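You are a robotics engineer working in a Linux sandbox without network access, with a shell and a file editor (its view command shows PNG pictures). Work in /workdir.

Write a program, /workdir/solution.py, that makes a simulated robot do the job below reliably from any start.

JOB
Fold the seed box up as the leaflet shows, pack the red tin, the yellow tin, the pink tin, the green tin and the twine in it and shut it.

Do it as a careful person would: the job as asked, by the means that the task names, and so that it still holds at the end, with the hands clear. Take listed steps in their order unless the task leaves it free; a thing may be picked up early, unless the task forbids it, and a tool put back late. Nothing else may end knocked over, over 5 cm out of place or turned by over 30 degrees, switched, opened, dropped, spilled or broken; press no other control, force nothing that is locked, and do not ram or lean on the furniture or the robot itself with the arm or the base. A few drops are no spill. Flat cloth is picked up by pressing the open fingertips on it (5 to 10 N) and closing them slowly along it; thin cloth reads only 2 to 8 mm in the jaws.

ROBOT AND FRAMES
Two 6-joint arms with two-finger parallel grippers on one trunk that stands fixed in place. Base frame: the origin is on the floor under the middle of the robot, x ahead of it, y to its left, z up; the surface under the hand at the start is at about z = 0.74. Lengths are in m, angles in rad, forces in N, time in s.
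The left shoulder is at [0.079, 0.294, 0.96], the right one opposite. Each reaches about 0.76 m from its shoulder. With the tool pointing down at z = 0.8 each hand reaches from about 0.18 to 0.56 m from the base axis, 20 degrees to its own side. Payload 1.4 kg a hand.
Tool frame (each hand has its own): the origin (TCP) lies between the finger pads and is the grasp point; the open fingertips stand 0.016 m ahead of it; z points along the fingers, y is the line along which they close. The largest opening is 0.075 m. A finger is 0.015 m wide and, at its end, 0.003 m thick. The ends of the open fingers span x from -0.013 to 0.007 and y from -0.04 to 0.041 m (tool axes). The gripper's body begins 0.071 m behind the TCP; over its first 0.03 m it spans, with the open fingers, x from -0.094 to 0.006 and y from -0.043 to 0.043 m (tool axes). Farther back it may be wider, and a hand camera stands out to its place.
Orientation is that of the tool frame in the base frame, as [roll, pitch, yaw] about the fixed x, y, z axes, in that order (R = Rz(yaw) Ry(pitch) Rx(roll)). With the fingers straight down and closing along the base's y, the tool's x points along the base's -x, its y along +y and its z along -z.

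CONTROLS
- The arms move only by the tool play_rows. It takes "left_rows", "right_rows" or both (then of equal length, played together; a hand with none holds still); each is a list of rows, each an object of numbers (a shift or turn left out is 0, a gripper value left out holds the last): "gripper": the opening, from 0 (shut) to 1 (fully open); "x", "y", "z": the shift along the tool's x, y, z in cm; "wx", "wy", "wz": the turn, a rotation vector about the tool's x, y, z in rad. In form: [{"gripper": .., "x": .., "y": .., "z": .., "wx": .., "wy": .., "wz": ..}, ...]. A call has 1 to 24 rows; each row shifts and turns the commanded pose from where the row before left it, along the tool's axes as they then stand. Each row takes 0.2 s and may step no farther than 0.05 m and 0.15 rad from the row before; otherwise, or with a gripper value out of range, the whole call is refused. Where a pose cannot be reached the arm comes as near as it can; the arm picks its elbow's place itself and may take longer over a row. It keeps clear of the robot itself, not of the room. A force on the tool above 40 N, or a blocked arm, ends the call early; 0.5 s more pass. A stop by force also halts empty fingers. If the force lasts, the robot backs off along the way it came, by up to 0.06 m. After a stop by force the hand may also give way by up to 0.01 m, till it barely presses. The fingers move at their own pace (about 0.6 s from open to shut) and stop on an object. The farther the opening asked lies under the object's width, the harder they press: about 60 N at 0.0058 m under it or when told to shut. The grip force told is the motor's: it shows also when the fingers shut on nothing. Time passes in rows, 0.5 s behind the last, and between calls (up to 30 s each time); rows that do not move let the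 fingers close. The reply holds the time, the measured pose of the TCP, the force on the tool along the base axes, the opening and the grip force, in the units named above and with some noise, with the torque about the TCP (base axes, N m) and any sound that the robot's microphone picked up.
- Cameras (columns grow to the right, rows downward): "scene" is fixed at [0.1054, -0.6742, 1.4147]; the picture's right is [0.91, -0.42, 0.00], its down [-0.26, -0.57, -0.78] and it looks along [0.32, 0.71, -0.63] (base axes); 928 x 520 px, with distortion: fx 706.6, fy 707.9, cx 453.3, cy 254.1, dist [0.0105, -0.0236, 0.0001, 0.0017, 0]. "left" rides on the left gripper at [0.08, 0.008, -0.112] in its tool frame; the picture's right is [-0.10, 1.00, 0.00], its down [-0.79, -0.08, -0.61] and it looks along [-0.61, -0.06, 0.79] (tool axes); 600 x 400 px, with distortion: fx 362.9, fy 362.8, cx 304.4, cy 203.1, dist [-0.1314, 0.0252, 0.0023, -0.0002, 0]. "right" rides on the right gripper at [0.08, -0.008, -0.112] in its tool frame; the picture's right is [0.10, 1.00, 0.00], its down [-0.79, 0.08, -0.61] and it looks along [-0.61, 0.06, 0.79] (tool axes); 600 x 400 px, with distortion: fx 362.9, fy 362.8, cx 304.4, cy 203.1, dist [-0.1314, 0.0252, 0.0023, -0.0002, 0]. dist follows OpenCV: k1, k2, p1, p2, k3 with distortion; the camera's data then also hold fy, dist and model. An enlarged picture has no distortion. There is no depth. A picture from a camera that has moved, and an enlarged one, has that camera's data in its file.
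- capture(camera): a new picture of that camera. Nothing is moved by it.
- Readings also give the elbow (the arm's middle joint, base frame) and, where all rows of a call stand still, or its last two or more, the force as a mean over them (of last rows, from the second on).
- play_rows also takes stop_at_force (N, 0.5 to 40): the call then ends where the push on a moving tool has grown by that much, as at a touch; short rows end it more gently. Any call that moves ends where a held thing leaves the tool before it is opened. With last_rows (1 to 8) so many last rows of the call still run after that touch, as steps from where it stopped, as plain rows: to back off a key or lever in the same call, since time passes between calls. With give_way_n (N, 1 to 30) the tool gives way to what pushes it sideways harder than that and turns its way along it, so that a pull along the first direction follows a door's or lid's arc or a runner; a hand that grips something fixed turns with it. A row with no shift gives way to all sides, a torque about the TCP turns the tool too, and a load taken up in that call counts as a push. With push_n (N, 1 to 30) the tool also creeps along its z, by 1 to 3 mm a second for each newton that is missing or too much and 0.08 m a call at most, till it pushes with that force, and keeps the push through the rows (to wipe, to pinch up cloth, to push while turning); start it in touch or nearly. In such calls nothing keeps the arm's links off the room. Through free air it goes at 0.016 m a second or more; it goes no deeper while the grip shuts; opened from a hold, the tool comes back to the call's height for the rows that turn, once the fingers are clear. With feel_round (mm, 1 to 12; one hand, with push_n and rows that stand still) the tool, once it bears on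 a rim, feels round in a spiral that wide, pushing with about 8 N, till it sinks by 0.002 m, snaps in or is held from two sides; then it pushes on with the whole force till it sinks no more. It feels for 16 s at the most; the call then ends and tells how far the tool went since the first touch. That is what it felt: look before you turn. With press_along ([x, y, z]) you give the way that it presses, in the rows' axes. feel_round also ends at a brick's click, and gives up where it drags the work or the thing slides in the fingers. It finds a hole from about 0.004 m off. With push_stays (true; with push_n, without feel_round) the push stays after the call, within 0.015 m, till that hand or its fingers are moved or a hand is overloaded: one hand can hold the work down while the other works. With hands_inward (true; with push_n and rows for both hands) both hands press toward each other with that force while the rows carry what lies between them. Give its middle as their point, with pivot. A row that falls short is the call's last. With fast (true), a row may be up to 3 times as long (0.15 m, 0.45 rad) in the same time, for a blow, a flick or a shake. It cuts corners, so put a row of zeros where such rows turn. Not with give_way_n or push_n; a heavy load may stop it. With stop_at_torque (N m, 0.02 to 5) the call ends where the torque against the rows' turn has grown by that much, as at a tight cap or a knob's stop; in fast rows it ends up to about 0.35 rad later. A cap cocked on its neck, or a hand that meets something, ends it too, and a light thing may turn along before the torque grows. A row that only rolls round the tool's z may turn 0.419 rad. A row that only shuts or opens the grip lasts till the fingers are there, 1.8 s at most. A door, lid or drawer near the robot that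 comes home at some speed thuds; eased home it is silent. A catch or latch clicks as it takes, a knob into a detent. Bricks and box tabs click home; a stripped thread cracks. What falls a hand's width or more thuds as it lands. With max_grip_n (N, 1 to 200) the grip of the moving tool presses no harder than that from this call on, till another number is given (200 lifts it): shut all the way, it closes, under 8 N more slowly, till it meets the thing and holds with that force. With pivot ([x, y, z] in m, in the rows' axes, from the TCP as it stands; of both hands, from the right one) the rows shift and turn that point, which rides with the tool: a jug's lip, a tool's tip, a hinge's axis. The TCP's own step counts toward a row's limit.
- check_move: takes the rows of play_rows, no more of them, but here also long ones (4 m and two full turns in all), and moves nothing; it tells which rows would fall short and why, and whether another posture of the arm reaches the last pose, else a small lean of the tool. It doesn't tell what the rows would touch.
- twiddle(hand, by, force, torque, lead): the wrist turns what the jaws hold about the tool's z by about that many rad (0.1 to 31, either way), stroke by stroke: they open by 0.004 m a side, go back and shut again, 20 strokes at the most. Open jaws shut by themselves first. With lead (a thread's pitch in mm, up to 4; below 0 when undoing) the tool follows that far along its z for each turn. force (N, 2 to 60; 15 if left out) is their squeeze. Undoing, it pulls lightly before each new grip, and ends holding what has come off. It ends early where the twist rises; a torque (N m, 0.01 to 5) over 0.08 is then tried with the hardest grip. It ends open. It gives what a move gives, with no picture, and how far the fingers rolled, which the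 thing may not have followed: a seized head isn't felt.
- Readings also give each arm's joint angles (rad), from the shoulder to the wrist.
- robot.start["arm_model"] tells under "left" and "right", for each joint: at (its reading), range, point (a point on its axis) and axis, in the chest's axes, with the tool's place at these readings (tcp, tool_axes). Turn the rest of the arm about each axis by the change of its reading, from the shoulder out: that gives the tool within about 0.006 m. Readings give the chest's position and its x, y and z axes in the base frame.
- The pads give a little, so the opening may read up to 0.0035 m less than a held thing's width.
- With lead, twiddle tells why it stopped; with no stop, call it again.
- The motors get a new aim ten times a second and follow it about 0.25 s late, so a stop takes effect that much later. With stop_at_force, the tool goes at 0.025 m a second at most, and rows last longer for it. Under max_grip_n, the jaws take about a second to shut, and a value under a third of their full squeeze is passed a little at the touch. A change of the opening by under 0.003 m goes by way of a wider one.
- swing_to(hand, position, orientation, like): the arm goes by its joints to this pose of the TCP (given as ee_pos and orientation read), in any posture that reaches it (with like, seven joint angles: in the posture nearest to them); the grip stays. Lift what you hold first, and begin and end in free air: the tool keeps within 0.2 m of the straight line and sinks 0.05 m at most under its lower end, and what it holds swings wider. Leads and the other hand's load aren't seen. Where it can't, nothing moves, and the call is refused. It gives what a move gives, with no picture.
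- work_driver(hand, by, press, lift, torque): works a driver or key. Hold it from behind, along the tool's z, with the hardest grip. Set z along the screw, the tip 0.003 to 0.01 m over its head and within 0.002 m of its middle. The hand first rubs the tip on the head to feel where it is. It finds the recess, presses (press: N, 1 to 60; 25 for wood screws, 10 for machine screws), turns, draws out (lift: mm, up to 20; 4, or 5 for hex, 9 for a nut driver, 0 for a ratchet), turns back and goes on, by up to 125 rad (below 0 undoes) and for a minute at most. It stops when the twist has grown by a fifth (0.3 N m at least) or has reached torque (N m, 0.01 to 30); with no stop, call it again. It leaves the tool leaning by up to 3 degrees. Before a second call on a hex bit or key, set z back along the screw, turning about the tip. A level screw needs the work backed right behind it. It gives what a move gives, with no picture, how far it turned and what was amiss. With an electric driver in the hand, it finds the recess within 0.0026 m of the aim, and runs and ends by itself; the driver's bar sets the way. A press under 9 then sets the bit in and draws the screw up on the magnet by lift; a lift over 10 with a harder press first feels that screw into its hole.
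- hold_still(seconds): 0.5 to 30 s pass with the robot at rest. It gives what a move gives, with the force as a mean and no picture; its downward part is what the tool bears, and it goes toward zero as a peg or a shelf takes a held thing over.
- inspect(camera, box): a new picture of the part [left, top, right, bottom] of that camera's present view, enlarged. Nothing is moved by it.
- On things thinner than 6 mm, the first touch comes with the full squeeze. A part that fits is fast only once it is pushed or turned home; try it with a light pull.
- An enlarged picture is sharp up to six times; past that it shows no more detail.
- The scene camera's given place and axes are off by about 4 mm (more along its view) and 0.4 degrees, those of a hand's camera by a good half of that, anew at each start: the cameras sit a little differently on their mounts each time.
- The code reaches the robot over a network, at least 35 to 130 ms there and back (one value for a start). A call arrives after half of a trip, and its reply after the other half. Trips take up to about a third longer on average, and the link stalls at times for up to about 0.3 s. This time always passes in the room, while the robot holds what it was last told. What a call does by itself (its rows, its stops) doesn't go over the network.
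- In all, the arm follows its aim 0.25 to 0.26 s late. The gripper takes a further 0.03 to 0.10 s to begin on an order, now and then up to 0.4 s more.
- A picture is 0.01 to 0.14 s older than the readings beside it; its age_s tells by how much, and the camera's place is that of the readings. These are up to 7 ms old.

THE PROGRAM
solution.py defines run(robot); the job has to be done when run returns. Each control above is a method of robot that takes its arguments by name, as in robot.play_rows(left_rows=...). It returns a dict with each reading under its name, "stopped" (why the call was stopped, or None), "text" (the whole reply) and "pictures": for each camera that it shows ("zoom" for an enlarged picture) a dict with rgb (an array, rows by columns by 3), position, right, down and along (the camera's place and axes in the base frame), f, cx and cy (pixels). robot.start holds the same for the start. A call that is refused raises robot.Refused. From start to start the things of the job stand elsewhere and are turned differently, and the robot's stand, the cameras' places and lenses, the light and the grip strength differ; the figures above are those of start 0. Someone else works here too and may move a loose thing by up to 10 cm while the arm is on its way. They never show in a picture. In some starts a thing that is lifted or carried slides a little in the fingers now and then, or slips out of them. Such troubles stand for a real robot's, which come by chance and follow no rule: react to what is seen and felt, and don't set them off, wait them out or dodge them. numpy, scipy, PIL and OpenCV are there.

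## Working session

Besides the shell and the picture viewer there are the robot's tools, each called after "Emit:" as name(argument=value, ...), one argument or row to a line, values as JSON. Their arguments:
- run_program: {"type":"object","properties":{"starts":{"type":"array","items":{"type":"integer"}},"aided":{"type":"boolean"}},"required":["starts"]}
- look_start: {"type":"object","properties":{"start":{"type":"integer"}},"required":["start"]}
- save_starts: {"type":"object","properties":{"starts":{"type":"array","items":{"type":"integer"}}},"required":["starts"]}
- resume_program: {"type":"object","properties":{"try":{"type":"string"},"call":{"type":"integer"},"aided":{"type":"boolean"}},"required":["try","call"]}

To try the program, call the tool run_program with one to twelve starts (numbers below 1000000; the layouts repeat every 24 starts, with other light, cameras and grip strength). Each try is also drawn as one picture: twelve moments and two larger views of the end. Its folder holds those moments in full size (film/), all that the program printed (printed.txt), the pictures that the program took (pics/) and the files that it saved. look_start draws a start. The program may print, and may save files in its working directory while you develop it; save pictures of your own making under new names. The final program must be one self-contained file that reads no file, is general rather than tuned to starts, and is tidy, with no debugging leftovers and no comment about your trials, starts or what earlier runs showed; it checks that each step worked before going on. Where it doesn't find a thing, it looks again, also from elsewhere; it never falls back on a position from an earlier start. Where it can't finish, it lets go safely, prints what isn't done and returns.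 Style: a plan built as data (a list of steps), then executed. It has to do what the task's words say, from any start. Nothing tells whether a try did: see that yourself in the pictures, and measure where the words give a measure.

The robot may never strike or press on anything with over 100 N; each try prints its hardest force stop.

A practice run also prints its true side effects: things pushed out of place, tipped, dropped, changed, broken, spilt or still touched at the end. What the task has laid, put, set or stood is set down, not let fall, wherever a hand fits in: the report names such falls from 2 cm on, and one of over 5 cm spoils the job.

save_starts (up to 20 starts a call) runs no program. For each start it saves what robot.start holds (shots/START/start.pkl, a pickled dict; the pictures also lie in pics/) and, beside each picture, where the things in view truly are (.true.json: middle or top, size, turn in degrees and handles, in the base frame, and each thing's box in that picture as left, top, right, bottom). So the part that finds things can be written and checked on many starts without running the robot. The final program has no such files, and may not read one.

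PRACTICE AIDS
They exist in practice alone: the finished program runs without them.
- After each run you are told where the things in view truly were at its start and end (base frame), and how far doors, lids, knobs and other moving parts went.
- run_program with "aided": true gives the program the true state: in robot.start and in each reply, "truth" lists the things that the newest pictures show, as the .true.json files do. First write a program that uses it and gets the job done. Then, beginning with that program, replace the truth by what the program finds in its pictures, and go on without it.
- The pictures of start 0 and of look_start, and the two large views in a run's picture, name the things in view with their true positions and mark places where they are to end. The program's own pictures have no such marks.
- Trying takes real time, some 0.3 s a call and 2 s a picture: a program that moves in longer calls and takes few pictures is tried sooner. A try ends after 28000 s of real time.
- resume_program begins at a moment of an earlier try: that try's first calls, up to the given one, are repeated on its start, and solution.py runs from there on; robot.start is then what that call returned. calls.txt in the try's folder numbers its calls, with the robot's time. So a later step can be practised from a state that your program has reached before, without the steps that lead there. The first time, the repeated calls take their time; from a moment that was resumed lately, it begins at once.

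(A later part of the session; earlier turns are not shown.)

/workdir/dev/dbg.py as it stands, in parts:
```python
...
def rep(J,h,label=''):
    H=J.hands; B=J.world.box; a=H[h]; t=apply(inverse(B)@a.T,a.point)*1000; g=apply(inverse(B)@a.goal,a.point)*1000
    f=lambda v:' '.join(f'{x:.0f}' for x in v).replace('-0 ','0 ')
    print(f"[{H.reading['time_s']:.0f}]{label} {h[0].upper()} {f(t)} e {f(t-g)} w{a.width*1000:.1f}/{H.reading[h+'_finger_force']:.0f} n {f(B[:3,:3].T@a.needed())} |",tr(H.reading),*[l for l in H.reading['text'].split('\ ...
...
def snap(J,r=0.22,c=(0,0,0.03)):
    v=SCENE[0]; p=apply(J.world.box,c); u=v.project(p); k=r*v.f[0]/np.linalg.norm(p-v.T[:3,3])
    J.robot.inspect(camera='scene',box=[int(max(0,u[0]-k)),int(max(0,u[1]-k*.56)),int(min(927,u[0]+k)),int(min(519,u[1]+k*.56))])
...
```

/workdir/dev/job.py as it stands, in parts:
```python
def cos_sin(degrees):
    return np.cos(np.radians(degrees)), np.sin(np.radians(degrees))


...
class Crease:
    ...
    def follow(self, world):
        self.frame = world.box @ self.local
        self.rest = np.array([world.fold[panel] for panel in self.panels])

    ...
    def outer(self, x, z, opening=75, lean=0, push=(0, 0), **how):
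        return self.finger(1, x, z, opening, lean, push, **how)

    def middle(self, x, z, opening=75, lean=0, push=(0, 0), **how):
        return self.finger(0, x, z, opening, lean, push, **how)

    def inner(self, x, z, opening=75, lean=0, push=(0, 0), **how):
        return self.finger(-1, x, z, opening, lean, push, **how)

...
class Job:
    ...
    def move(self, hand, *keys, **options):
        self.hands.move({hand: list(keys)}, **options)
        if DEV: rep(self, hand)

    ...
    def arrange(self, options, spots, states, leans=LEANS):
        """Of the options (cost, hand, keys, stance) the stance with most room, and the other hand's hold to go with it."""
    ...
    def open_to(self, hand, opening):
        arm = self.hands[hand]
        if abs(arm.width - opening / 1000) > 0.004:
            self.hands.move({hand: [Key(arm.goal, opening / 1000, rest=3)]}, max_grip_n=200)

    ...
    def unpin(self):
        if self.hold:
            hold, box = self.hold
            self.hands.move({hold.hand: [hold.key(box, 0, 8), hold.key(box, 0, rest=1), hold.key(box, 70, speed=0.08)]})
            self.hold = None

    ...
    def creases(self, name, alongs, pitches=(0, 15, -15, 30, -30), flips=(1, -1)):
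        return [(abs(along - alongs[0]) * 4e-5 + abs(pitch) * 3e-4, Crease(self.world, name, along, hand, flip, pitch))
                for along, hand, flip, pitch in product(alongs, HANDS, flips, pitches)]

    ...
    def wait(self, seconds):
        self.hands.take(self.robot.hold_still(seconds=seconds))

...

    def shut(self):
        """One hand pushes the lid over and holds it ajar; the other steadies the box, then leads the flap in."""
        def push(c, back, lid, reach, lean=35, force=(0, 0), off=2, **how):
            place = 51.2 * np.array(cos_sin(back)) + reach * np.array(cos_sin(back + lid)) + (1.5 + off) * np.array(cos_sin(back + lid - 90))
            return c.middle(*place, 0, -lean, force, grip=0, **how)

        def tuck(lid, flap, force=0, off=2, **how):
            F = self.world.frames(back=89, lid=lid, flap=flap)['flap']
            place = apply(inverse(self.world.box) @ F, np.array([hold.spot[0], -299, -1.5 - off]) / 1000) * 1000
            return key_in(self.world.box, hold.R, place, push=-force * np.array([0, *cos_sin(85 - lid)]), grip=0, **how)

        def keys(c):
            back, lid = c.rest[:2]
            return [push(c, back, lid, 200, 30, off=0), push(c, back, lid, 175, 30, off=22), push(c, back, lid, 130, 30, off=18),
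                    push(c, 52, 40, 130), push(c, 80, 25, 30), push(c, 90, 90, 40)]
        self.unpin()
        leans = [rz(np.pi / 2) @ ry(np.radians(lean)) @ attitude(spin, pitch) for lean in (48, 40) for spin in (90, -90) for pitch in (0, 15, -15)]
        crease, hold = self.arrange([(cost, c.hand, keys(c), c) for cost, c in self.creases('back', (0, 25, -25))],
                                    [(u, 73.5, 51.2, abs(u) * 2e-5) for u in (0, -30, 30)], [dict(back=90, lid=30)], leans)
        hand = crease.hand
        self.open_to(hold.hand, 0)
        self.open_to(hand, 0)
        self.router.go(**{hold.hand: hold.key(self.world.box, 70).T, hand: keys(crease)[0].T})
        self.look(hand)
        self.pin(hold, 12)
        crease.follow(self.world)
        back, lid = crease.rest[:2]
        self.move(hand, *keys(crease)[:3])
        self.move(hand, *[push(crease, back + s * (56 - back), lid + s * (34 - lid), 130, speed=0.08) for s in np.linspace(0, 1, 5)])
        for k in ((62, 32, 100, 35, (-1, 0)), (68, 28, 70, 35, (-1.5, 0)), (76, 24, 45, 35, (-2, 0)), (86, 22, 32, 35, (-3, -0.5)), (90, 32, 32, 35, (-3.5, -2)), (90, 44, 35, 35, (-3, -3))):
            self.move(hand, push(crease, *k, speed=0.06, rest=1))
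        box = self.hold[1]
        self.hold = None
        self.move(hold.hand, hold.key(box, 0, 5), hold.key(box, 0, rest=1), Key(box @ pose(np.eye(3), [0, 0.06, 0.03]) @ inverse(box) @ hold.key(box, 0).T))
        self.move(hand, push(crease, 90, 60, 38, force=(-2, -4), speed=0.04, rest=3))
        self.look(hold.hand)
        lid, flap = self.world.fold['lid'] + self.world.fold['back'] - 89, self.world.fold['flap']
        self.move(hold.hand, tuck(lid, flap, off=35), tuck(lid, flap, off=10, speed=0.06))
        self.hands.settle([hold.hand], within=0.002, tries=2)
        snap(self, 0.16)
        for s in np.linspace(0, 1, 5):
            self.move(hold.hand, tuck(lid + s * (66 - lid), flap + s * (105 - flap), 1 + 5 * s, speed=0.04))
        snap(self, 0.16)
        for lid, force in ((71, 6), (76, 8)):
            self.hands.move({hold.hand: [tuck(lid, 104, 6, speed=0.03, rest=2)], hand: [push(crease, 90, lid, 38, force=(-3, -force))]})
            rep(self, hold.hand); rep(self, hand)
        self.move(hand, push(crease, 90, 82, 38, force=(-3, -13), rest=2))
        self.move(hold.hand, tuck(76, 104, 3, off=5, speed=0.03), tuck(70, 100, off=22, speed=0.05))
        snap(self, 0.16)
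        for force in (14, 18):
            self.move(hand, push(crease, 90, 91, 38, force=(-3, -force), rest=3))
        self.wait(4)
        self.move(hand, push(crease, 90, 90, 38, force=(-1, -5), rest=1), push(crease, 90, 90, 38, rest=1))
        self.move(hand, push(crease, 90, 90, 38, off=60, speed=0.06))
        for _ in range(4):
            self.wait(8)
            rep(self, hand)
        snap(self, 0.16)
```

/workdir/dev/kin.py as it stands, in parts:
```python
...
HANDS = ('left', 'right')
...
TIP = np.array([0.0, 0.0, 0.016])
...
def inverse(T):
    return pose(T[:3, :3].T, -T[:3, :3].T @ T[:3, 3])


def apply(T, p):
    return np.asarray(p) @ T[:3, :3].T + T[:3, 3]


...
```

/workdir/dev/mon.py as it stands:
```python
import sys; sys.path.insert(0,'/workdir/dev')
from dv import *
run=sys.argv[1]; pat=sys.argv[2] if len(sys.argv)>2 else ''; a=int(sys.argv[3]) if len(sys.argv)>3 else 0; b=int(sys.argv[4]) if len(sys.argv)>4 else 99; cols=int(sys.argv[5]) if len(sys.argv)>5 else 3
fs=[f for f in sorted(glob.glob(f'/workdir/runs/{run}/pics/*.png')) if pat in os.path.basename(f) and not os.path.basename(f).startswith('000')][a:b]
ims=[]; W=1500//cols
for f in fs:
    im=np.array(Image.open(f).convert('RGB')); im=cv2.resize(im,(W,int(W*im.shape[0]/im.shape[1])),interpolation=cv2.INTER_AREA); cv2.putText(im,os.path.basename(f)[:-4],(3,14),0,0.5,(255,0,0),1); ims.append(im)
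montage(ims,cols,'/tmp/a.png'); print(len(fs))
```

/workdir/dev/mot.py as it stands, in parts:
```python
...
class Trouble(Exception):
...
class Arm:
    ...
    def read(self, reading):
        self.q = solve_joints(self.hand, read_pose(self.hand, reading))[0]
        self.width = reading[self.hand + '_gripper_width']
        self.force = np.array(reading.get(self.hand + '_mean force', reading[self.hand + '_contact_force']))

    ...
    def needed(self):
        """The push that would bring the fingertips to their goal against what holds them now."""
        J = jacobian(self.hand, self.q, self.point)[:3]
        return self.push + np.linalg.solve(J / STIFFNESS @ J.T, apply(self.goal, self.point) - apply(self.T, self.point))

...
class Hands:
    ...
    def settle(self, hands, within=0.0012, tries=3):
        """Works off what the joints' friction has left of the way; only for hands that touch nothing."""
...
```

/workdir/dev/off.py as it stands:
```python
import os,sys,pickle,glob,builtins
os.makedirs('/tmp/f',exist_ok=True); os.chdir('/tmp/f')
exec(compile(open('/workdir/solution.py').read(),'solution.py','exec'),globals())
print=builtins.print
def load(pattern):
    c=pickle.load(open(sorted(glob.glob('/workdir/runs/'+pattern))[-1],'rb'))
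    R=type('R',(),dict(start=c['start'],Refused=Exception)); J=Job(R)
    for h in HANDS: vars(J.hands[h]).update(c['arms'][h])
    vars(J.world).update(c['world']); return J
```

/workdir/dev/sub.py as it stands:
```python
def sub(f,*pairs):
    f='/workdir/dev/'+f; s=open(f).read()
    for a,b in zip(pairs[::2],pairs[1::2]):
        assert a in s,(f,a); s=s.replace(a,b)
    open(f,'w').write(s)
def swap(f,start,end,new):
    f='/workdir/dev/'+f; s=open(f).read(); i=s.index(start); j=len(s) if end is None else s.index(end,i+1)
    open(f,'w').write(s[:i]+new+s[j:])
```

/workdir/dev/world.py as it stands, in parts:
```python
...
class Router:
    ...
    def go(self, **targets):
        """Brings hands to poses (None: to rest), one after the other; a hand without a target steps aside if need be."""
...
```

```bash
cd /workdir; cat > /tmp/e.py <<'EOF'
import sys; sys.path.insert(0,'/workdir/dev')
from sub import *
swap('job.py','    def shut(self):',None,'''    def shut(self):
        """One hand pushes the lid over and backs the box; the other straddles the lid's front edge and leads the flap in."""
        def behind(c, back, lid, reach, opening=0, lean=35, force=(0, 0), off=2, **how):
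            place = 51.2 * np.array(cos_sin(back)) + reach * np.array(cos_sin(back + lid)) + (1.5 + off) * np.array(cos_sin(back + lid - 90))
            return c.inner(*place, opening, -lean, force, grip=opening, **how)

        def over(c):
            back, lid = c.rest[:2]
            return [behind(c, back, lid, reach, 0, 30, off=off) for reach, off in ((200, 0), (175, 22), (130, 18))]

        def pin(c, height, force=0, **how):
            return c.middle(-3 + 0.5 * height, 54 + height, 0, -42, (-0.3 * force, -force), grip=0, **how)

        def on_flap(c, slope, flap, lean, force=0, height=0, **how):
            (a, b), (d, e) = cos_sin(slope), cos_sin(slope - flap)
            place = np.array([-153.2, 51.2 + height]) + 143.2 * np.array([a, b]) + 29 * np.array([d, e]) + 1.5 * np.array([-e, d])
            return c.outer(*place, 41, -lean, (-force, -0.2 * force), grip=41, **how)

        def on_lid(c, slope, force=0, height=0, **how):
            place = np.array([-153.2, 52.7 + height]) + 112 * np.array(cos_sin(slope))
            return c.inner(*place, 70, -15, (0, -force), grip=70, **how)
        self.unpin()
        rear, _ = self.arrange([(cost, c.hand, over(c) + [behind(c, 52, 40, 130), behind(c, 80, 25, 30, 56, 45), behind(c, 90, 70, 35, 50, 50)], c)
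                                for cost, c in self.creases('back', (0, 25, -25)) if c.hand == 'right'], [], [])
        fore, _ = self.arrange([(cost, c.hand, [pin(c, 0), pin(c, 70), on_flap(c, 40, 60, 12, height=30), on_flap(c, 14, 105, 30), on_lid(c, 0)], c)
                                for cost, c in self.creases('front', (0, 25, -25)) if c.hand == 'left'], [], [])
        for hand in HANDS:
            self.open_to(hand, 0)
        self.router.go(left=pin(fore, 70).T, right=over(rear)[0].T)
        self.look('right')
        for crease in (rear, fore):
            crease.follow(self.world)
        self.move('left', pin(fore, 20, speed=0.1), pin(fore, 6, speed=0.04))
        self.hands.settle(['left'], within=0.002, tries=2)
        self.move('left', pin(fore, -1, speed=0.015), pin(fore, -1, 3, rest=1), pin(fore, -1, 6), pin(fore, -1, 12, rest=1))
        back, lid = rear.rest[:2]
        self.move('right', *over(rear), *[behind(rear, back + s * (56 - back), lid + s * (34 - lid), 130, speed=0.08) for s in np.linspace(0, 1, 5)])
        for k in ((62, 32, 100, 0, 35, (-1, 0)), (68, 28, 70, 30, 40, (-1.5, 0)), (76, 24, 45, 56, 45, (-2, 0)), (86, 22, 32, 56, 50, (-3, -0.5)),
                  (90, 32, 32, 56, 50, (-3.5, -2)), (90, 44, 35, 56, 50, (-3, -3))):
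            self.move('right', behind(rear, *k, speed=0.06, rest=1))
        self.move('left', pin(fore, -1, 5), pin(fore, 0, rest=1), pin(fore, 20, speed=0.08), fore.middle(70, 110, 0, -35), on_flap(fore, 38, 62, 12, height=45))
        self.move('right', behind(rear, 90, 58, 38, 56, 50, (-2, -4), speed=0.04, rest=3))
        self.look('left')
        for crease in (rear, fore):
            crease.follow(self.world)
        slope, flap = 180 - self.world.fold['lid'] - self.world.fold['back'], self.world.fold['flap']
        rest = flap
        x, z = 1000 * apply(inverse(rear.frame) @ self.hands['right'].T, self.hands['right'].point)[::2]
        opening = np.clip((1.5 - x) / cos_sin(50)[0], 30, 70)

        def backing(force, down, drop=0, **how):
            return rear.outer(1.5, z - opening * cos_sin(50)[1] - drop, opening, -50, (-force, -down), grip=opening, **how)
        self.move('right', backing(2, 4, rest=2))
        self.move('left', on_flap(fore, slope, flap, 12, height=10, speed=0.06))
        self.hands.settle(['left'], within=0.002, tries=2)
        snap(self, 0.16)
        self.move('left', on_flap(fore, slope, flap, 12, speed=0.04), on_flap(fore, 29, flap + 4, 15, 1, speed=0.04))
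        extra = 0
        for slope, flap, lean in ((27, 78, 19), (25, 88, 23), (23.5, 98, 27), (22.5, 106, 30), (22, 108, 30), (18, 109, 30), (14, 107, 30)):
            force = np.clip(0.17 * (flap - rest) + extra, 1, 13)
            self.hands.move({'left': [on_flap(fore, slope, flap, lean, force, speed=0.03, rest=1)], 'right': [backing(max(force, 2), 2, 3)]})
            extra += np.mean([-c.frame[:3, 0] @ self.hands[c.hand].needed() for c in (fore, rear)]) - force
            rep(self, 'left'); rep(self, 'right')
            if slope in (22, 14): snap(self, 0.16)
        self.hands.move({'left': [on_lid(fore, 13, 1.5, speed=0.05, rest=2)], 'right': [backing(1, 2, 6)]})
        rep(self, 'left'); rep(self, 'right')
        for slope, force in ((7, 3), (0, 5), (0, 9)):
            self.move('left', on_lid(fore, slope, force, speed=0.04, rest=2))
        snap(self, 0.16)
        self.wait(4)
        self.hands.move({'left': [on_lid(fore, 0, 3), on_lid(fore, 0, rest=1), on_lid(fore, 0, height=70, speed=0.06)],
                         'right': [backing(0, 0, 6, rest=1), rear.outer(15, z - opening * cos_sin(50)[1] + 10, opening, -50), rear.outer(35, 110, opening, -50)]})
        for _ in range(3):
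            self.wait(8)
            self.look('right')
        snap(self, 0.16)
''')
EOF
python3 /tmp/e.py; dev/mk d1; cat > /tmp/t.py <<'EOF'
exec(open('/workdir/dev/off.py').read()); J=load('048_start5/ck_17*')
print(J.world.box[:3,3],J.world.fold)
EOF
python3 /tmp/t.py; cat dev/fake.py dev/fakehook.py
```

```text
[0.4 0.1 0.7] {'floor': 0.0, 'front': 89.4, 'top': 87.5, 'inner': 91.7, 'back': 7.7, 'lid': 7.9, 'flap': 62.4, 'far side': 89.1, 'far front ear': 89.6, 'far back ear': 89.6, 'far wing': 102.6, 'near side': 89.1, 'near front ear': 89.6, 'near back ear': 89.5, 'near wing': 97.3}
import sys; sys.path.insert(0,'/workdir/dev')
import dv, numpy as np
from dv import *
class Fake:
    """Moves exactly as told; for catching slips of the pen and poses out of reach."""
    Refused=type('Refused',(Exception,),{})
    def __init__(s,i):
        s.start=dv.start(i); s.start['truth']=list(dv.truth(i).values()); s.r=dict(s.start); s.n=0
        s.T={h:pose(Rot.from_euler('xyz',s.r[h+'_orientation']).as_matrix(),s.r[h+'_ee_pos']) for h in HANDS}
    def play_rows(s,**k):
        s.r=dict(s.r); s.n+=1
        for h in HANDS:
            for row in k.get(h+'_rows',[]):
                s.T[h]=s.T[h]@pose(from_rotvec([row.get(a,0) for a in('wx','wy','wz')]),[row.get(a,0)/100 for a in 'xyz'])
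                if 'gripper' in row: s.r[h+'_gripper_width']=max(row['gripper']*.075,0.055 if k.get('max_grip_n')==4 else 0)
            s.r[h+'_ee_pos']=s.T[h][:3,3].tolist(); s.r[h+'_orientation']=Rot.from_matrix(s.T[h][:3,:3]).as_euler('xyz').tolist()
        s.r['time_s']+=0.6+0.2*max(len(k.get(h+'_rows',[])) for h in HANDS); return s.r
    def hold_still(s,seconds): return s.r
    def capture(s,camera): return s.r
    def inspect(s,camera,box): return dict(pictures={'zoom':s.start['pictures'][camera]})
if __name__=='__main__':
    os.makedirs('/tmp/f',exist_ok=True); os.chdir('/tmp/f'); os.system('rm -f *.pkl'); g={}; exec(compile(open('/workdir/solution.py').read(),'solution.py','exec'),g)
    g['keep']=lambda *a:None; g['rep']=lambda *a:None; g['pickle']=type('P',(),{'dump':lambda *a:None})
    def survey(J): J.world.box=g['true_box'](J.hands.reading)
    g['Job'].survey=survey
    exec(open('/workdir/dev/fakehook.py').read(),g)
    for i in sys.argv[1:]:
        f=Fake(int(i)); g['print']('#### start',i); g['run'](f)
    os.system('cat log.txt')
def _look(J,hand,*a,**k): pass
Job.look=_look
def _wrap(step,after):
    f=getattr(Job,step)
    def g(J,*a): r=f(J,*a); after(J,*a); return r
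    setattr(Job,step,g)
def _name(c): return [k for k,p in PANELS.items() if np.allclose(np.cross(UP,p[2]),c.local[:3,0]) and abs((p[1]-c.local[:3,3])@c.local[:3,0])<1e-6 and not k.endswith(' ear')][0]
def _set(J,**k): J.world.fold.update(k)
_wrap('lift_edge',lambda J,c,*a:_set(J,**{c.name:10}))
_wrap('bend',lambda J,c,*a:_set(J,**{c.name:79 if c.name!='front' else 30}))
_wrap('engage',lambda J,c,*a:a and _set(J,inner=42))
_wrap('ear',lambda J,n:_set(J,**{n:77}))
_wrap('front',lambda J:_set(J,front=90,top=90,inner=90,**{k:90 for k in('far side','near side','far front ear','near front ear')}))
```

Emit:
resume_program(
  try="048_start5",
  call=521,
  aided=true,
)

```text
start 5: the program ran to its end; ended at 977 s after 46 calls; force stops 0; side effects: swap box lid is still touched; picture: runs/049_start5/film.png
truly, at the start (base frame, m): seed box middle [0.358, 0.067, 0.741], turned 172.0 degrees; red tin middle [0.574, -0.141, 0.755], turned 143.0 degrees; seed box inside top [0.357, 0.065, 0.743], turned 172.0 degrees; yellow tin middle [0.582, -0.076, 0.755], turned 160.0 degrees; pink tin middle [0.59, -0.01, 0.755], turned 177.0 degrees; green tin middle [0.598, 0.055, 0.755], turned -166.0 degrees; twine middle [0.606, 0.121, 0.756], turned 83.0 degrees; seed box front wall middle [0.371, 0.168, 0.741], turned to -0.0 degrees (shut 90.0, open 0.0); seed box wall top middle [0.375, 0.197, 0.741], turned to -0.0 degrees (shut 90.0, open 0.0); seed box inner wall middle [0.379, 0.225, 0.741], turned to -0.0 degrees (shut 90.0, open 0.0); seed box right front ear middle [0.25, 0.185, 0.741], turned to -0.0 degrees (shut 90.0, open 0.0); red sock middle [0.314, -0.519, 0.767]; seed box left front ear middle [0.492, 0.153, 0.741], turned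 to -0.0 degrees (shut 90.0, open 0.0); seed box right side middle [0.237, 0.083, 0.741], turned to 0.0 degrees (shut 90.0, open 0.0); dark wooden tray middle [0.378, -0.515, 0.76], turned -90.0 degrees; seed box left side middle [0.479, 0.051, 0.741], turned to 0.0 degrees (shut 90.0, open 0.0)
truly, at the end (base frame, m): seed box middle [0.369, 0.112, 0.741], turned -179.0 degrees; red tin middle [0.574, -0.141, 0.755], turned 143.0 degrees; yellow tin middle [0.582, -0.076, 0.755], turned 160.0 degrees; pink tin middle [0.59, -0.01, 0.755], turned 177.0 degrees; green tin middle [0.598, 0.055, 0.755], turned -166.0 degrees; twine middle [0.606, 0.121, 0.756], turned 83.0 degrees; seed box lid flap middle [0.368, 0.161, 0.874], turned to 55.0 degrees (shut 90.0, open 0.0); seed box lid middle [0.37, 0.085, 0.836], turned to 60.1 degrees (shut 90.0, open 0.0); seed box wall top middle [0.368, 0.185, 0.793], turned to 86.6 degrees (shut 90.0, open 0.0); seed box inner wall middle [0.368, 0.182, 0.768], turned to 92.6 degrees (shut 90.0, open 0.0); seed box front wall middle [0.368, 0.189, 0.767], turned to 89.4 degrees (shut 90.0, open 0.0); seed box left lid wing middle [0.459, 0.101, 0.823], turned to 95.6 degrees (shut 90.0, open 0.0); seed box right lid wing middle [0.28, 0.098, 0.823], turned to 97.0 degrees (shut 90.0, open 0.0); seed box back wall middle [0.37, 0.032, 0.767], turned to 82.0 degrees (shut 90.0, open 0.0); seed box right back ear middle [0.302, 0.037, 0.767], turned to 89.0 degrees (shut 90.0, open 0.0); seed box right side middle [0.272, 0.11, 0.767], turned to 89.0 degrees (shut 90.0, open 0.0)
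truly, parts that move: seed box front wall turns from 90 (shut) to 0 (open) degrees: -0 at the start, -0 to 90.5 on the way, 89.4 at the end; seed box wall top turns from 90 (shut) to 0 (open) degrees: -0 at the start, -0 to 87.7 on the way, 86.6 at the end; seed box inner wall turns from 90 (shut) to 0 (open) degrees: -0 at the start, -0 to 92.6 on the way, 92.6 at the end; seed box right front ear turns from 90 (shut) to 0 (open) degrees: -0 at the start, -0 to -0 on the way, -0 at the end; seed box left front ear turns from 90 (shut) to 0 (open) degrees: -0 at the start, -0 to 90.8 on the way, 89.6 at the end; seed box right side turns from 90 (shut) to 0 (open) degrees: 0 at the start, 0 to 89.1 on the way, 89 at the end; seed box left side turns from 90 (shut) to 0 (open) degrees: 0 at the start, 0 to 89.1 on the way, 89.1 at the end; seed box right lid wing turns from 90 (shut) to 0 (open) degrees: 97.3 at the start, 97 to 97.3 on the way, 97 at the end
```

```bash
cd /workdir; A=1 N=70 dev/lg 049 5; python3 dev/mon.py 049_start5 zoom 0 9 3
```

```text
## 5
resume /workdir/runs/048_start5/ck_17_896.1.pkl 896.0
== 17 shut
look box 370 88 1 flap=62 top=88 front=89 inner=92 FFE=90 lid=10 FW=96 NW=97
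[903] L -2 74 59 e -2 -2 -1 w0.2/36 n 0 1 1 | NS=89 FS=89
[907] L 1 74 51 e 1 1 -2 w0.2/37 n 0 -3 -11 | 
[912] R -1 -114 170 e -1 -5 -2 w0.0/42 n 0 2 -0 | box 370 88 1 tilt 1 front=90 lid=26 FFE=91
[913] R 0 -99 148 e 0 -1 3 w0.0/43 n 0 2 -1 | box 370 88 1 lid=25
[915] R -2 -87 124 e -2 5 6 w30.0/0 n 0 1 -1 | lid=23 back=73
[916] R 0 -79 106 e 0 6 12 w55.9/0 n 0 1 -2 | lid=22 back=79 FFE=90 FBE=90 NBE=89
[917] R 1 -68 94 e 1 6 12 w55.6/0 n 0 2 -2 | back=87
[918] R 1 -59 88 e 1 4 8 w55.6/0 n 0 3 -3 | back=90 lid=27
[919] R 1 -53 85 e 1 1 6 w56.0/0 n 0 3 -4 | lid=35
[923] L 1 64 174 e 1 0 0 w41.2/0 n 0 0 -0 | 
[924] R 1 -46 77 e 1 1 3 w56.1/1 n 0 2 -4 | lid=50
look 
[925] R 0 -76 38 e 0 2 -0 w51.3/1 n 0 1 -3 | box 369 92 2 lid=48
[927] L 1 63 142 e 1 1 0 w41.2/0 n 0 0 -0 | 
[928] L 1 71 108 e 1 -2 4 w41.2/1 n 0 -1 -2 | flap=77 lid=57 front=89
[930] L 1 64 99 e 1 -7 5 w41.1/0 n 0 -2 -2 | box 370 87 1 flap=86 lid=59
[930] R 2 -77 34 e 2 1 -1 w50.8/0 n 0 2 -1 | 
[931] L 1 60 92 e 1 -8 6 w41.1/0 n 0 -2 -3 | box 369 87 1 flap=96 lid=61
[931] R 1 -77 34 e 1 1 -1 w51.1/1 n 0 3 -1 | 
[932] L 1 56 87 e 1 -8 6 w41.1/1 n 0 -3 -2 | box 370 87 1 flap=104
[932] R 1 -77 34 e 1 1 -1 w51.1/1 n 0 3 -1 | 
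[933] L 1 53 83 e 1 -8 6 w41.1/0 n 0 -3 -2 | box 370 88 1 flap=111 lid=62
[933] R 1 -77 34 e 1 1 -1 w51.1/1 n 0 3 -1 | 
[934] L 1 53 82 e 1 -7 6 w41.2/1 n 0 -3 -2 | 
[934] R 1 -77 34 e 1 1 -1 w51.1/1 n 0 3 -1 | 
[935] L 1 54 72 e 1 -7 6 w41.5/2 n 0 -2 -2 | flap=112 back=89 lid=68
[935] R 1 -78 34 e 1 1 -1 w51.1/1 n 0 2 -1 | 
[937] L 1 57 63 e 1 -6 6 w41.5/3 n 0 -1 -3 | flap=110 lid=73
[937] R 1 -78 34 e 1 0 -1 w51.3/0 n 0 1 -1 | 
[938] L 1 31 78 e 1 -1 0 w69.9/0 n 0 0 -1 | box 369 97 1 flap=65 back=90 lid=75
[938] R 1 -79 31 e 1 -1 -1 w51.3/0 n 0 1 -2 | 
[940] L 1 35 65 e 1 0 -1 w69.9/0 n 0 0 -2 | flap=60 lid=82
[941] L 1 35 59 e 1 0 6 w70.0/1 n 0 -1 -8 | flap=44 lid=85
[942] L 1 36 58 e 1 0 6 w70.2/1 n 0 -1 -12 | 
look box 369 112 1 flap=55 lid=60 back=82
look 
look 
-- call 567 t 977 cpu 1
5
```

```bash
cd /workdir; cat > /tmp/e.py <<'EOF'
import sys; sys.path.insert(0,'/workdir/dev')
from sub import *
sub('job.py',"+ 29 * np.array([d, e])","+ 25 * np.array([d, e])",
"return c.outer(*place, 41, -lean, (-force, -0.2 * force), grip=41, **how)","return c.outer(*place, 38, -lean, (-force, -down), grip=38, **how)",
"def on_flap(c, slope, flap, lean, force=0, height=0, **how):","def on_flap(c, slope, flap, lean, force=0, down=0, height=0, **how):")
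swap('job.py',"        self.move('left', on_flap(fore, slope, flap, 12, speed=0.04)","        for slope, force in ((7, 3)","""        self.move('left', on_flap(fore, slope, flap, 12, speed=0.04), on_flap(fore, 30, flap + 8, 15, 0.5, 1.5, speed=0.04))
        force, down = 1.0, 2.0
        for slope, flap, lean in ((27, 80, 19), (25, 92, 24), (23, 101, 28), (19, 103, 30), (15, 102, 30), (12, 99, 30), (10, 97, 30)):
            self.hands.move({'left': [on_flap(fore, slope, flap, lean, force, down, speed=0.03, rest=1)], 'right': [backing(max(force, 2), 2, 3)]})
            force = np.clip(np.mean([-c.frame[:3, 0] @ self.hands[c.hand].needed() for c in (fore, rear)]) + 0.5, 1, 10)
            down = np.clip(0.3 - self.hands['left'].needed()[2], 1, 8)
            rep(self, 'left'); rep(self, 'right')
            if slope in (23, 10): snap(self, 0.16)
        self.hands.move({'left': [on_lid(fore, 9, down, speed=0.05, rest=2)], 'right': [backing(1, 2, 6)]})
        rep(self, 'left'); rep(self, 'right')
""")
sub('job.py',"((7, 3), (0, 5), (0, 9))","((4, 5), (0, 7), (0, 10))")
EOF
python3 /tmp/e.py; dev/mk d1
```

```text
(no output)
```

Emit:
resume_program(
  try="048_start5",
  call=521,
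  aided=true,
)

```text
start 5: the program ran to its end; ended at 977 s after 47 calls; force stops 0; side effects: swap box lid is still touched; picture: runs/050_start5/film.png
truly, at the start (base frame, m): seed box middle [0.358, 0.067, 0.741], turned 172.0 degrees; red tin middle [0.574, -0.141, 0.755], turned 143.0 degrees; seed box inside top [0.357, 0.065, 0.743], turned 172.0 degrees; yellow tin middle [0.582, -0.076, 0.755], turned 160.0 degrees; pink tin middle [0.59, -0.01, 0.755], turned 177.0 degrees; green tin middle [0.598, 0.055, 0.755], turned -166.0 degrees; twine middle [0.606, 0.121, 0.756], turned 83.0 degrees; seed box front wall middle [0.371, 0.168, 0.741], turned to -0.0 degrees (shut 90.0, open 0.0); seed box wall top middle [0.375, 0.197, 0.741], turned to -0.0 degrees (shut 90.0, open 0.0); seed box inner wall middle [0.379, 0.225, 0.741], turned to -0.0 degrees (shut 90.0, open 0.0); seed box right front ear middle [0.25, 0.185, 0.741], turned to -0.0 degrees (shut 90.0, open 0.0); red sock middle [0.314, -0.519, 0.767]; seed box left front ear middle [0.492, 0.153, 0.741], turned to -0.0 degrees (shut 90.0, open 0.0); seed box right side middle [0.237, 0.083, 0.741], turned to 0.0 degrees (shut 90.0, open 0.0); dark wooden tray middle [0.378, -0.515, 0.76], turned -90.0 degrees; seed box left side middle [0.479, 0.051, 0.741], turned to 0.0 degrees (shut 90.0, open 0.0)
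truly, at the end (base frame, m): seed box middle [0.368, 0.104, 0.741], turned -179.0 degrees; red tin middle [0.574, -0.141, 0.755], turned 143.0 degrees; yellow tin middle [0.582, -0.076, 0.755], turned 160.0 degrees; pink tin middle [0.59, -0.01, 0.755], turned 177.0 degrees; green tin middle [0.598, 0.055, 0.755], turned -166.0 degrees; twine middle [0.606, 0.121, 0.756], turned 83.0 degrees; seed box lid flap middle [0.367, 0.157, 0.87], turned to 50.0 degrees (shut 90.0, open 0.0); seed box wall top middle [0.367, 0.177, 0.793], turned to 86.1 degrees (shut 90.0, open 0.0); seed box lid middle [0.369, 0.079, 0.834], turned to 61.7 degrees (shut 90.0, open 0.0); seed box inner wall middle [0.367, 0.173, 0.768], turned to 93.1 degrees (shut 90.0, open 0.0); seed box front wall middle [0.367, 0.18, 0.767], turned to 89.4 degrees (shut 90.0, open 0.0); seed box left lid wing middle [0.459, 0.095, 0.82], turned to 95.6 degrees (shut 90.0, open 0.0); seed box back wall middle [0.37, 0.024, 0.767], turned to 82.6 degrees (shut 90.0, open 0.0); seed box right lid wing middle [0.279, 0.09, 0.82], turned to 97.0 degrees (shut 90.0, open 0.0); seed box right back ear middle [0.302, 0.028, 0.767], turned to 89.0 degrees (shut 90.0, open 0.0); seed box right side middle [0.272, 0.101, 0.767], turned to 89.0 degrees (shut 90.0, open 0.0)
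truly, parts that move: seed box front wall turns from 90 (shut) to 0 (open) degrees: -0 at the start, -0 to 90.5 on the way, 89.4 at the end; seed box wall top turns from 90 (shut) to 0 (open) degrees: -0 at the start, -0 to 87.5 on the way, 86.1 at the end; seed box inner wall turns from 90 (shut) to 0 (open) degrees: -0 at the start, -0 to 93.1 on the way, 93.1 at the end; seed box right front ear turns from 90 (shut) to 0 (open) degrees: -0 at the start, -0 to -0 on the way, -0 at the end; seed box left front ear turns from 90 (shut) to 0 (open) degrees: -0 at the start, -0 to 90.7 on the way, 89.6 at the end; seed box right side turns from 90 (shut) to 0 (open) degrees: 0 at the start, 0 to 89.1 on the way, 89 at the end; seed box left side turns from 90 (shut) to 0 (open) degrees: 0 at the start, 0 to 89.1 on the way, 89.1 at the end; seed box left back ear turns from 90 (shut) to 0 (open) degrees: 89.6 at the start, 89 to 90.2 on the way, 89 at the end
```

```bash
cd /workdir; A=1 F='\[924' N=70 dev/lg 050 5; python3 dev/mon.py 050_start5 zoom 0 9 3
```

```text
## 5
[924] R 1 -45 78 e 1 1 3 w56.1/1 n 0 2 -5 | lid=50
look 
[925] R 0 -77 38 e 0 1 -1 w52.3/1 n 0 1 -4 | box 369 91 1
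[926] L 0 60 146 e 0 3 1 w37.8/0 n 0 -1 -1 | 
[929] L 0 67 107 e 0 -1 -0 w37.8/0 n 0 0 -1 | box 369 88 1 flap=72 lid=60
[930] L -1 67 98 e -1 -1 0 w38.2/0 n 0 -1 -2 | box 369 86 1 flap=74 lid=63
[930] R 1 -79 32 e 1 -1 -3 w52.1/0 n 0 1 -1 | 
[931] L -1 65 87 e -1 0 -2 w38.2/1 n 0 -1 -1 | flap=84 lid=66
[931] R 1 -79 32 e 1 -1 -3 w52.1/0 n 0 2 -1 | 
[933] L -1 63 81 e -1 1 -2 w38.2/1 n 0 -2 -1 | flap=90 lid=68
[933] R 1 -79 32 e 1 -1 -3 w52.1/1 n 0 2 -1 | 
[934] L -1 64 72 e -1 1 -1 w38.2/0 n 0 -2 -1 | flap=92 lid=72
[934] R 1 -79 32 e 1 -1 -3 w52.1/1 n 0 2 -1 | 
[935] L -2 63 69 e -2 -1 6 w38.3/1 n 0 -3 -4 | back=89 lid=73
[935] R 1 -79 32 e 1 -1 -3 w52.1/1 n 0 2 -1 | 
[936] L -2 63 67 e -2 -4 11 w38.6/2 n 1 -5 -10 | 
[936] R 1 -79 32 e 1 -1 -3 w52.2/0 n 0 3 -1 | 
[937] L -2 62 66 e -2 -5 15 w38.7/3 n 1 -6 -15 | front=90
[937] R 1 -79 32 e 1 -1 -3 w52.2/0 n 0 4 -1 | 
[939] L 0 37 61 e 0 3 -9 w70.2/1 n 0 1 -4 | box 367 91 1 top=86 flap=46 back=90 inner=93 lid=84
[939] R -1 -81 29 e -1 -3 -3 w52.1/0 n 0 2 -2 | 
[940] L 0 36 59 e 0 1 -2 w70.2/1 n 0 0 -4 | flap=38 lid=86
[942] L 0 37 57 e 0 1 4 w70.2/0 n 0 -1 -10 | flap=34
[943] L 0 36 57 e 0 1 4 w70.2/1 n 0 -1 -12 | 
look box 368 104 1 flap=50 lid=62 front=89 back=83
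look 
look 
-- call 568 t 977 cpu 1
5
```

```bash
cd /workdir; cat > /tmp/e.py <<'EOF'
import sys; sys.path.insert(0,'/workdir/dev')
from sub import *
sub('job.py',"+ 25 * np.array([d, e])","+ 27 * np.array([d, e])",
"np.array([-153.2, 51.2 + height])","np.array([-153.2 - farther, 51.2 + height])",
"def on_flap(c, slope, flap, lean, force=0, down=0, height=0, **how):","def on_flap(c, slope, flap, lean, force=0, down=0, farther=0, height=0, **how):")
swap('job.py',"        force, down = 1.0, 2.0","        self.hands.move({'left': [on_lid(fore, 9","""        force, down, shift = 1.0, 2.0, 0.0

        def lead(steps, farther=0):
            nonlocal force, down, shift
            for step in steps:
                self.hands.move({'left': [on_flap(fore, *step, force, down, shift + farther, speed=0.03, rest=1)], 'right': [backing(max(force, 2), 2, 3)]})
                force = np.clip(np.mean([-c.frame[:3, 0] @ self.hands[c.hand].needed() for c in (fore, rear)]) + 0.4, 1, 8)
                down = np.clip(0.3 - self.hands['left'].needed()[2], 1, down + 1.5)
                shift = np.clip(1000 * rear.frame[:3, 0] @ (self.hands['right'].tip - apply(self.hands['right'].goal, TIP)), -4, 4)
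                rep(self, 'left'); rep(self, 'right')
            return 1000 * (self.hands['left'].tip - apply(self.hands['left'].goal, TIP))[2]
        lead([(27, 82, 19), (25, 95, 24)])
        for farther in (0, 3, 6, 9):
            lead([(23, 105, 28), (22, 108, 30)], farther)
            light = down
            if lead([(18, 109, 30), (14, 106, 30), (14, 106, 30)], farther) < 3.5:
                break
            down = light
        else:
            raise Trouble('the flap does not go in')
        lead([(11, 100, 30), (10, 97, 30)], farther / 2)
        snap(self, 0.16)
""")
EOF
python3 /tmp/e.py; dev/mk d1
```

```text
(no output)
```

Emit:
resume_program(
  try="048_start5",
  call=521,
  aided=true,
)

```text
start 5: the program ran to its end; ended at 980 s after 47 calls; force stops 0; side effects: swap box lid is still touched; picture: runs/051_start5/film.png
truly, at the start (base frame, m): seed box middle [0.358, 0.067, 0.741], turned 172.0 degrees; red tin middle [0.574, -0.141, 0.755], turned 143.0 degrees; seed box inside top [0.357, 0.065, 0.743], turned 172.0 degrees; yellow tin middle [0.582, -0.076, 0.755], turned 160.0 degrees; pink tin middle [0.59, -0.01, 0.755], turned 177.0 degrees; green tin middle [0.598, 0.055, 0.755], turned -166.0 degrees; twine middle [0.606, 0.121, 0.756], turned 83.0 degrees; seed box front wall middle [0.371, 0.168, 0.741], turned to -0.0 degrees (shut 90.0, open 0.0); seed box wall top middle [0.375, 0.197, 0.741], turned to -0.0 degrees (shut 90.0, open 0.0); seed box inner wall middle [0.379, 0.225, 0.741], turned to -0.0 degrees (shut 90.0, open 0.0); seed box right front ear middle [0.25, 0.185, 0.741], turned to -0.0 degrees (shut 90.0, open 0.0); red sock middle [0.314, -0.519, 0.767]; seed box left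 front ear middle [0.492, 0.153, 0.741], turned to -0.0 degrees (shut 90.0, open 0.0); seed box right side middle [0.237, 0.083, 0.741], turned to 0.0 degrees (shut 90.0, open 0.0); dark wooden tray middle [0.378, -0.515, 0.76], turned -90.0 degrees; seed box left side middle [0.479, 0.051, 0.741], turned to 0.0 degrees (shut 90.0, open 0.0)
truly, at the end (base frame, m): seed box middle [0.37, 0.178, 0.741], turned -178.0 degrees; red tin middle [0.574, -0.141, 0.755], turned 143.0 degrees; seed box inside top [0.37, 0.176, 0.743], turned -178.0 degrees; yellow tin middle [0.582, -0.076, 0.755], turned 160.0 degrees; pink tin middle [0.59, -0.01, 0.755], turned 177.0 degrees; green tin middle [0.598, 0.055, 0.755], turned -166.0 degrees; twine middle [0.606, 0.121, 0.756], turned 83.0 degrees; seed box lid middle [0.374, 0.037, 0.845], turned to 15.6 degrees (shut 90.0, open 0.0); seed box lid flap middle [0.375, 0.02, 0.926], turned to 64.3 degrees (shut 90.0, open 0.0); seed box wall top middle [0.368, 0.251, 0.793], turned to 86.6 degrees (shut 90.0, open 0.0); seed box right lid wing middle [0.284, 0.051, 0.856], turned to 97.0 degrees (shut 90.0, open 0.0); seed box left lid wing middle [0.464, 0.056, 0.856], turned to 95.6 degrees (shut 90.0, open 0.0); seed box inner wall middle [0.368, 0.248, 0.768], turned to 92.6 degrees (shut 90.0, open 0.0); seed box front wall middle [0.368, 0.255, 0.767], turned to 89.4 degrees (shut 90.0, open 0.0); seed box left side middle [0.467, 0.181, 0.767], turned to 89.0 degrees (shut 90.0, open 0.0); seed box back wall middle [0.373, 0.084, 0.761], turned to 49.1 degrees (shut 90.0, open 0.0)
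truly, parts that move: seed box front wall turns from 90 (shut) to 0 (open) degrees: -0 at the start, -0 to 90.5 on the way, 89.4 at the end; seed box wall top turns from 90 (shut) to 0 (open) degrees: -0 at the start, -0 to 87.5 on the way, 86.6 at the end; seed box inner wall turns from 90 (shut) to 0 (open) degrees: -0 at the start, -0 to 92.6 on the way, 92.6 at the end; seed box right front ear turns from 90 (shut) to 0 (open) degrees: -0 at the start, -0 to -0 on the way, -0 at the end; seed box left front ear turns from 90 (shut) to 0 (open) degrees: -0 at the start, -0 to 90.8 on the way, 89.6 at the end; seed box right side turns from 90 (shut) to 0 (open) degrees: 0 at the start, 0 to 89.1 on the way, 89 at the end; seed box left side turns from 90 (shut) to 0 (open) degrees: 0 at the start, 0 to 89.1 on the way, 89 at the end; seed box left back ear turns from 90 (shut) to 0 (open) degrees: 89.6 at the start, 89.6 to 90.1 on the way, 89.8 at the end
```

```bash
cd /workdir; A=1 F='\[924' N=70 dev/lg 051 5 | grep -v "R .*| $"; python3 dev/mon.py 051_start5 zoom 0 9 2
```

```text
## 5
[924] R 1 -48 69 e 1 -1 -5 w55.7/0 n 0 2 -3 | box 369 112 1 flap=64 back=89 lid=25
look 
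[925] R -3 -86 35 e -3 -8 -11 w29.6/0 n 0 3 -2 | box 368 124 0 flap=78 back=88 lid=22
[926] L 1 8 194 e 1 -1 -0 w37.7/0 n 0 0 0 | box 369 141 1 flap=66 back=72
[930] L 2 67 104 e 2 -1 -2 w37.7/0 n 0 0 -0 | box 369 164 0 lid=16 back=52 front=89
[931] L 1 66 94 e 1 -2 -1 w37.7/0 n 0 0 -1 | box 369 171 1 back=50
[932] L 1 56 89 e 1 -5 2 w37.7/0 n 0 0 -1 | 
[933] L 2 54 81 e 2 -3 -0 w37.7/0 n 0 -1 -1 | 
[934] L 3 53 80 e 3 -4 2 w37.7/0 n 0 -1 -1 | 
[936] L -1 53 67 e -1 -4 -1 w37.7/0 n 0 0 0 | 
[937] L 1 55 59 e 1 -5 1 w37.7/0 n 0 0 -0 | 
[938] L 1 56 59 e 1 -4 0 w37.7/0 n 0 0 -0 | box 369 172 1
[939] L 0 60 52 e 0 -3 0 w37.7/0 n 0 0 -0 | 
[940] L 0 60 50 e 1 -4 1 w37.7/0 n 0 0 -0 | 
[942] L -1 36 67 e -1 2 -3 w70.1/0 n 0 0 0 | box 369 173 1 back=49
[943] L -2 42 51 e -2 7 -10 w70.1/0 n 0 0 -1 | box 369 174 1
[944] L -3 46 40 e -3 10 -13 w70.1/0 n 0 0 -1 | 
[946] L -2 50 37 e -2 14 -16 w70.1/0 n 0 -1 -4 | box 369 175 1 back=48
look box 370 178 1 flap=64
look back=49
look box 370 178 2
-- call 568 t 980 cpu 1
4
```

```bash
cd /workdir; A=1 N=16 dev/lg 051 5;  A=1 N=16 dev/lg 050 5
```

```text
## 5
resume /workdir/runs/048_start5/ck_17_896.1.pkl 896.0
== 17 shut
look box 370 88 1 flap=62 top=88 front=89 inner=92 lid=10 FFE=90 NW=97 FW=96
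[903] L -1 74 59 e -1 -2 -1 w0.2/36 n 0 1 1 | NS=89 FS=89
[907] L 1 74 51 e 1 1 -2 w0.2/36 n 0 -4 -11 | 
[912] R -1 -114 170 e -1 -5 -3 w0.0/42 n 0 2 -0 | box 370 88 1 tilt 1 front=90 lid=26 FFE=91
[913] R 1 -98 148 e 1 -1 3 w0.0/43 n 0 2 -1 | box 370 88 1 lid=24
[914] R -2 -89 123 e -2 3 5 w29.7/0 n 0 1 -1 | lid=23 back=72
[916] R -1 -79 105 e -1 5 11 w55.8/0 n 0 1 -2 | back=79 FFE=90 FBE=90 NBE=89
[917] R 0 -68 94 e 0 6 12 w55.9/0 n 0 2 -2 | lid=21 back=86
[918] R 1 -58 89 e 1 4 9 w55.9/0 n 0 3 -3 | back=90 lid=27
[919] R 1 -53 85 e 1 2 6 w56.0/0 n 0 3 -4 | lid=35
[922] L 0 62 176 e 0 1 1 w37.7/0 n 0 0 -1 | 
[924] R 1 -48 69 e 1 -1 -5 w55.7/0 n 0 2 -3 | box 369 112 1 flap=64 back=89 lid=25
look 
[925] R -3 -86 35 e -3 -8 -11 w29.6/0 n 0 3 -2 | box 368 124 0 flap=78 back=88 lid=22
## 5
resume /workdir/runs/048_start5/ck_17_896.1.pkl 896.0
== 17 shut
look box 370 88 1 flap=62 top=88 front=89 inner=92 FFE=90 lid=10 FW=96 NW=97
[903] L -1 74 60 e -1 -3 -0 w0.2/36 n 0 1 1 | NS=89 FS=89
[906] L 0 77 50 e 0 3 -3 w0.2/36 n 0 -4 -11 | 
[912] R -1 -113 170 e -1 -5 -2 w0.0/43 n 0 1 -0 | box 370 88 1 tilt 1 lid=26 FFE=91
[913] R 0 -97 149 e 0 0 4 w0.0/42 n 0 2 -1 | box 370 88 1
[915] R -1 -87 124 e -1 4 7 w29.2/0 n 0 1 -1 | lid=23 back=72
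[916] R -1 -78 106 e -1 6 11 w55.8/0 n 0 1 -2 | lid=22 back=80 FFE=90 FBE=90 NBE=89
[917] R 0 -68 95 e 0 6 12 w55.8/0 n 0 2 -2 | back=87
[918] R 1 -59 89 e 1 4 9 w56.0/0 n 0 3 -4 | back=90 lid=26
[919] R 1 -53 86 e 1 2 7 w56.0/0 n 0 3 -4 | lid=35
[922] L -2 62 176 e -2 2 0 w37.8/0 n 0 0 -0 | 
[924] R 1 -45 78 e 1 1 3 w56.1/1 n 0 2 -5 | lid=50
look 
[925] R 0 -77 38 e 0 1 -1 w52.3/1 n 0 1 -4 | box 369 91 1
```

```bash
cd /workdir; cat > /tmp/e.py <<'EOF'
import sys; sys.path.insert(0,'/workdir/dev')
from sub import *
sub('job.py',"(90, 44, 35, 56, 50, (-3, -3))):","(90, 44, 35, 56, 50, (-3, -3)), (90, 56, 38, 56, 50, (-2, -5.5)), (90, 56, 40, 56, 50, (-1, -5.5))):",
"        self.move('right', behind(rear, 90, 58, 38, 56, 50, (-2, -4), speed=0.04, rest=3))\n","",
"backing(2, 4, rest=2)","backing(1, 5, rest=2)","backing(max(force, 2), 2, 3)","backing(force, 3, 3)")
EOF
python3 /tmp/e.py; dev/mk d1
```

```text
(no output)
```

Emit:
resume_program(
  try="048_start5",
  call=521,
  aided=true,
)

```text
start 5: the program ran to its end; ended at 979 s after 49 calls; force stops 0; side effects: none; picture: runs/052_start5/film.png
truly, at the start (base frame, m): seed box middle [0.358, 0.067, 0.741], turned 172.0 degrees; red tin middle [0.574, -0.141, 0.755], turned 143.0 degrees; seed box inside top [0.357, 0.065, 0.743], turned 172.0 degrees; yellow tin middle [0.582, -0.076, 0.755], turned 160.0 degrees; pink tin middle [0.59, -0.01, 0.755], turned 177.0 degrees; green tin middle [0.598, 0.055, 0.755], turned -166.0 degrees; twine middle [0.606, 0.121, 0.756], turned 83.0 degrees; seed box front wall middle [0.371, 0.168, 0.741], turned to -0.0 degrees (shut 90.0, open 0.0); seed box wall top middle [0.375, 0.197, 0.741], turned to -0.0 degrees (shut 90.0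, open 0.0); seed box inner wall middle [0.379, 0.225, 0.741], turned to -0.0 degrees (shut 90.0, open 0.0); seed box right front ear middle [0.25, 0.185, 0.741], turned to -0.0 degrees (shut 90.0, open 0.0); red sock middle [0.314, -0.519, 0.767]; seed box left front ear middle [0.492, 0.153, 0.741], turned to -0.0 degrees (shut 90.0, open 0.0); seed box right side middle [0.237, 0.083, 0.741], turned to 0.0 degrees (shut 90.0, open 0.0); dark wooden tray middle [0.378, -0.515, 0.76], turned -90.0 degrees; seed box left side middle [0.479, 0.051, 0.741], turned to 0.0 degrees (shut 90.0, open 0.0)
truly, at the end (base frame, m): seed box middle [0.37, 0.118, 0.741], turned -178.0 degrees; red tin middle [0.574, -0.141, 0.755], turned 143.0 degrees; yellow tin middle [0.582, -0.076, 0.755], turned 160.0 degrees; pink tin middle [0.59, -0.01, 0.755], turned 177.0 degrees; green tin middle [0.598, 0.055, 0.755], turned -166.0 degrees; twine middle [0.606, 0.121, 0.756], turned 83.0 degrees; seed box lid flap middle [0.368, 0.181, 0.804], turned to 92.8 degrees (shut 90.0, open 0.0); seed box lid middle [0.37, 0.108, 0.809], turned to 80.4 degrees (shut 90.0, open 0.0); seed box wall top middle [0.367, 0.192, 0.793], turned to 86.7 degrees (shut 90.0, open 0.0); seed box inner wall middle [0.367, 0.188, 0.768], turned to 92.4 degrees (shut 90.0, open 0.0); seed box front wall middle [0.367, 0.195, 0.767], turned to 89.4 degrees (shut 90.0, open 0.0); seed box back wall middle [0.372, 0.04, 0.767], turned to 86.4 degrees (shut 90.0, open 0.0); seed box right lid wing middle [0.28, 0.113, 0.791], turned to 96.8 degrees (shut 90.0, open 0.0); seed box right back ear middle [0.303, 0.042, 0.767], turned to 89.3 degrees (shut 90.0, open 0.0); seed box left side middle [0.466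, 0.121, 0.767], turned to 89.1 degrees (shut 90.0, open 0.0); seed box right side middle [0.273, 0.115, 0.767], turned to 89.1 degrees (shut 90.0, open 0.0)
truly, parts that move: seed box front wall turns from 90 (shut) to 0 (open) degrees: -0 at the start, -0 to 90.3 on the way, 89.4 at the end; seed box wall top turns from 90 (shut) to 0 (open) degrees: -0 at the start, -0 to 87.5 on the way, 86.7 at the end; seed box inner wall turns from 90 (shut) to 0 (open) degrees: -0 at the start, -0 to 92.6 on the way, 92.4 at the end; seed box right front ear turns from 90 (shut) to 0 (open) degrees: -0 at the start, -0 to -0 on the way, -0 at the end; seed box left front ear turns from 90 (shut) to 0 (open) degrees: -0 at the start, -0 to 90.6 on the way, 89.6 at the end; seed box right side turns from 90 (shut) to 0 (open) degrees: 0 at the start, 0 to 89.1 on the way, 89.1 at the end; seed box left side turns from 90 (shut) to 0 (open) degrees: 0 at the start, 0 to 89.1 on the way, 89.1 at the end; seed box left back ear turns from 90 (shut) to 0 (open) degrees: 89.6 at the start, 89.3 to 90.1 on the way, 89.3 at the end
```

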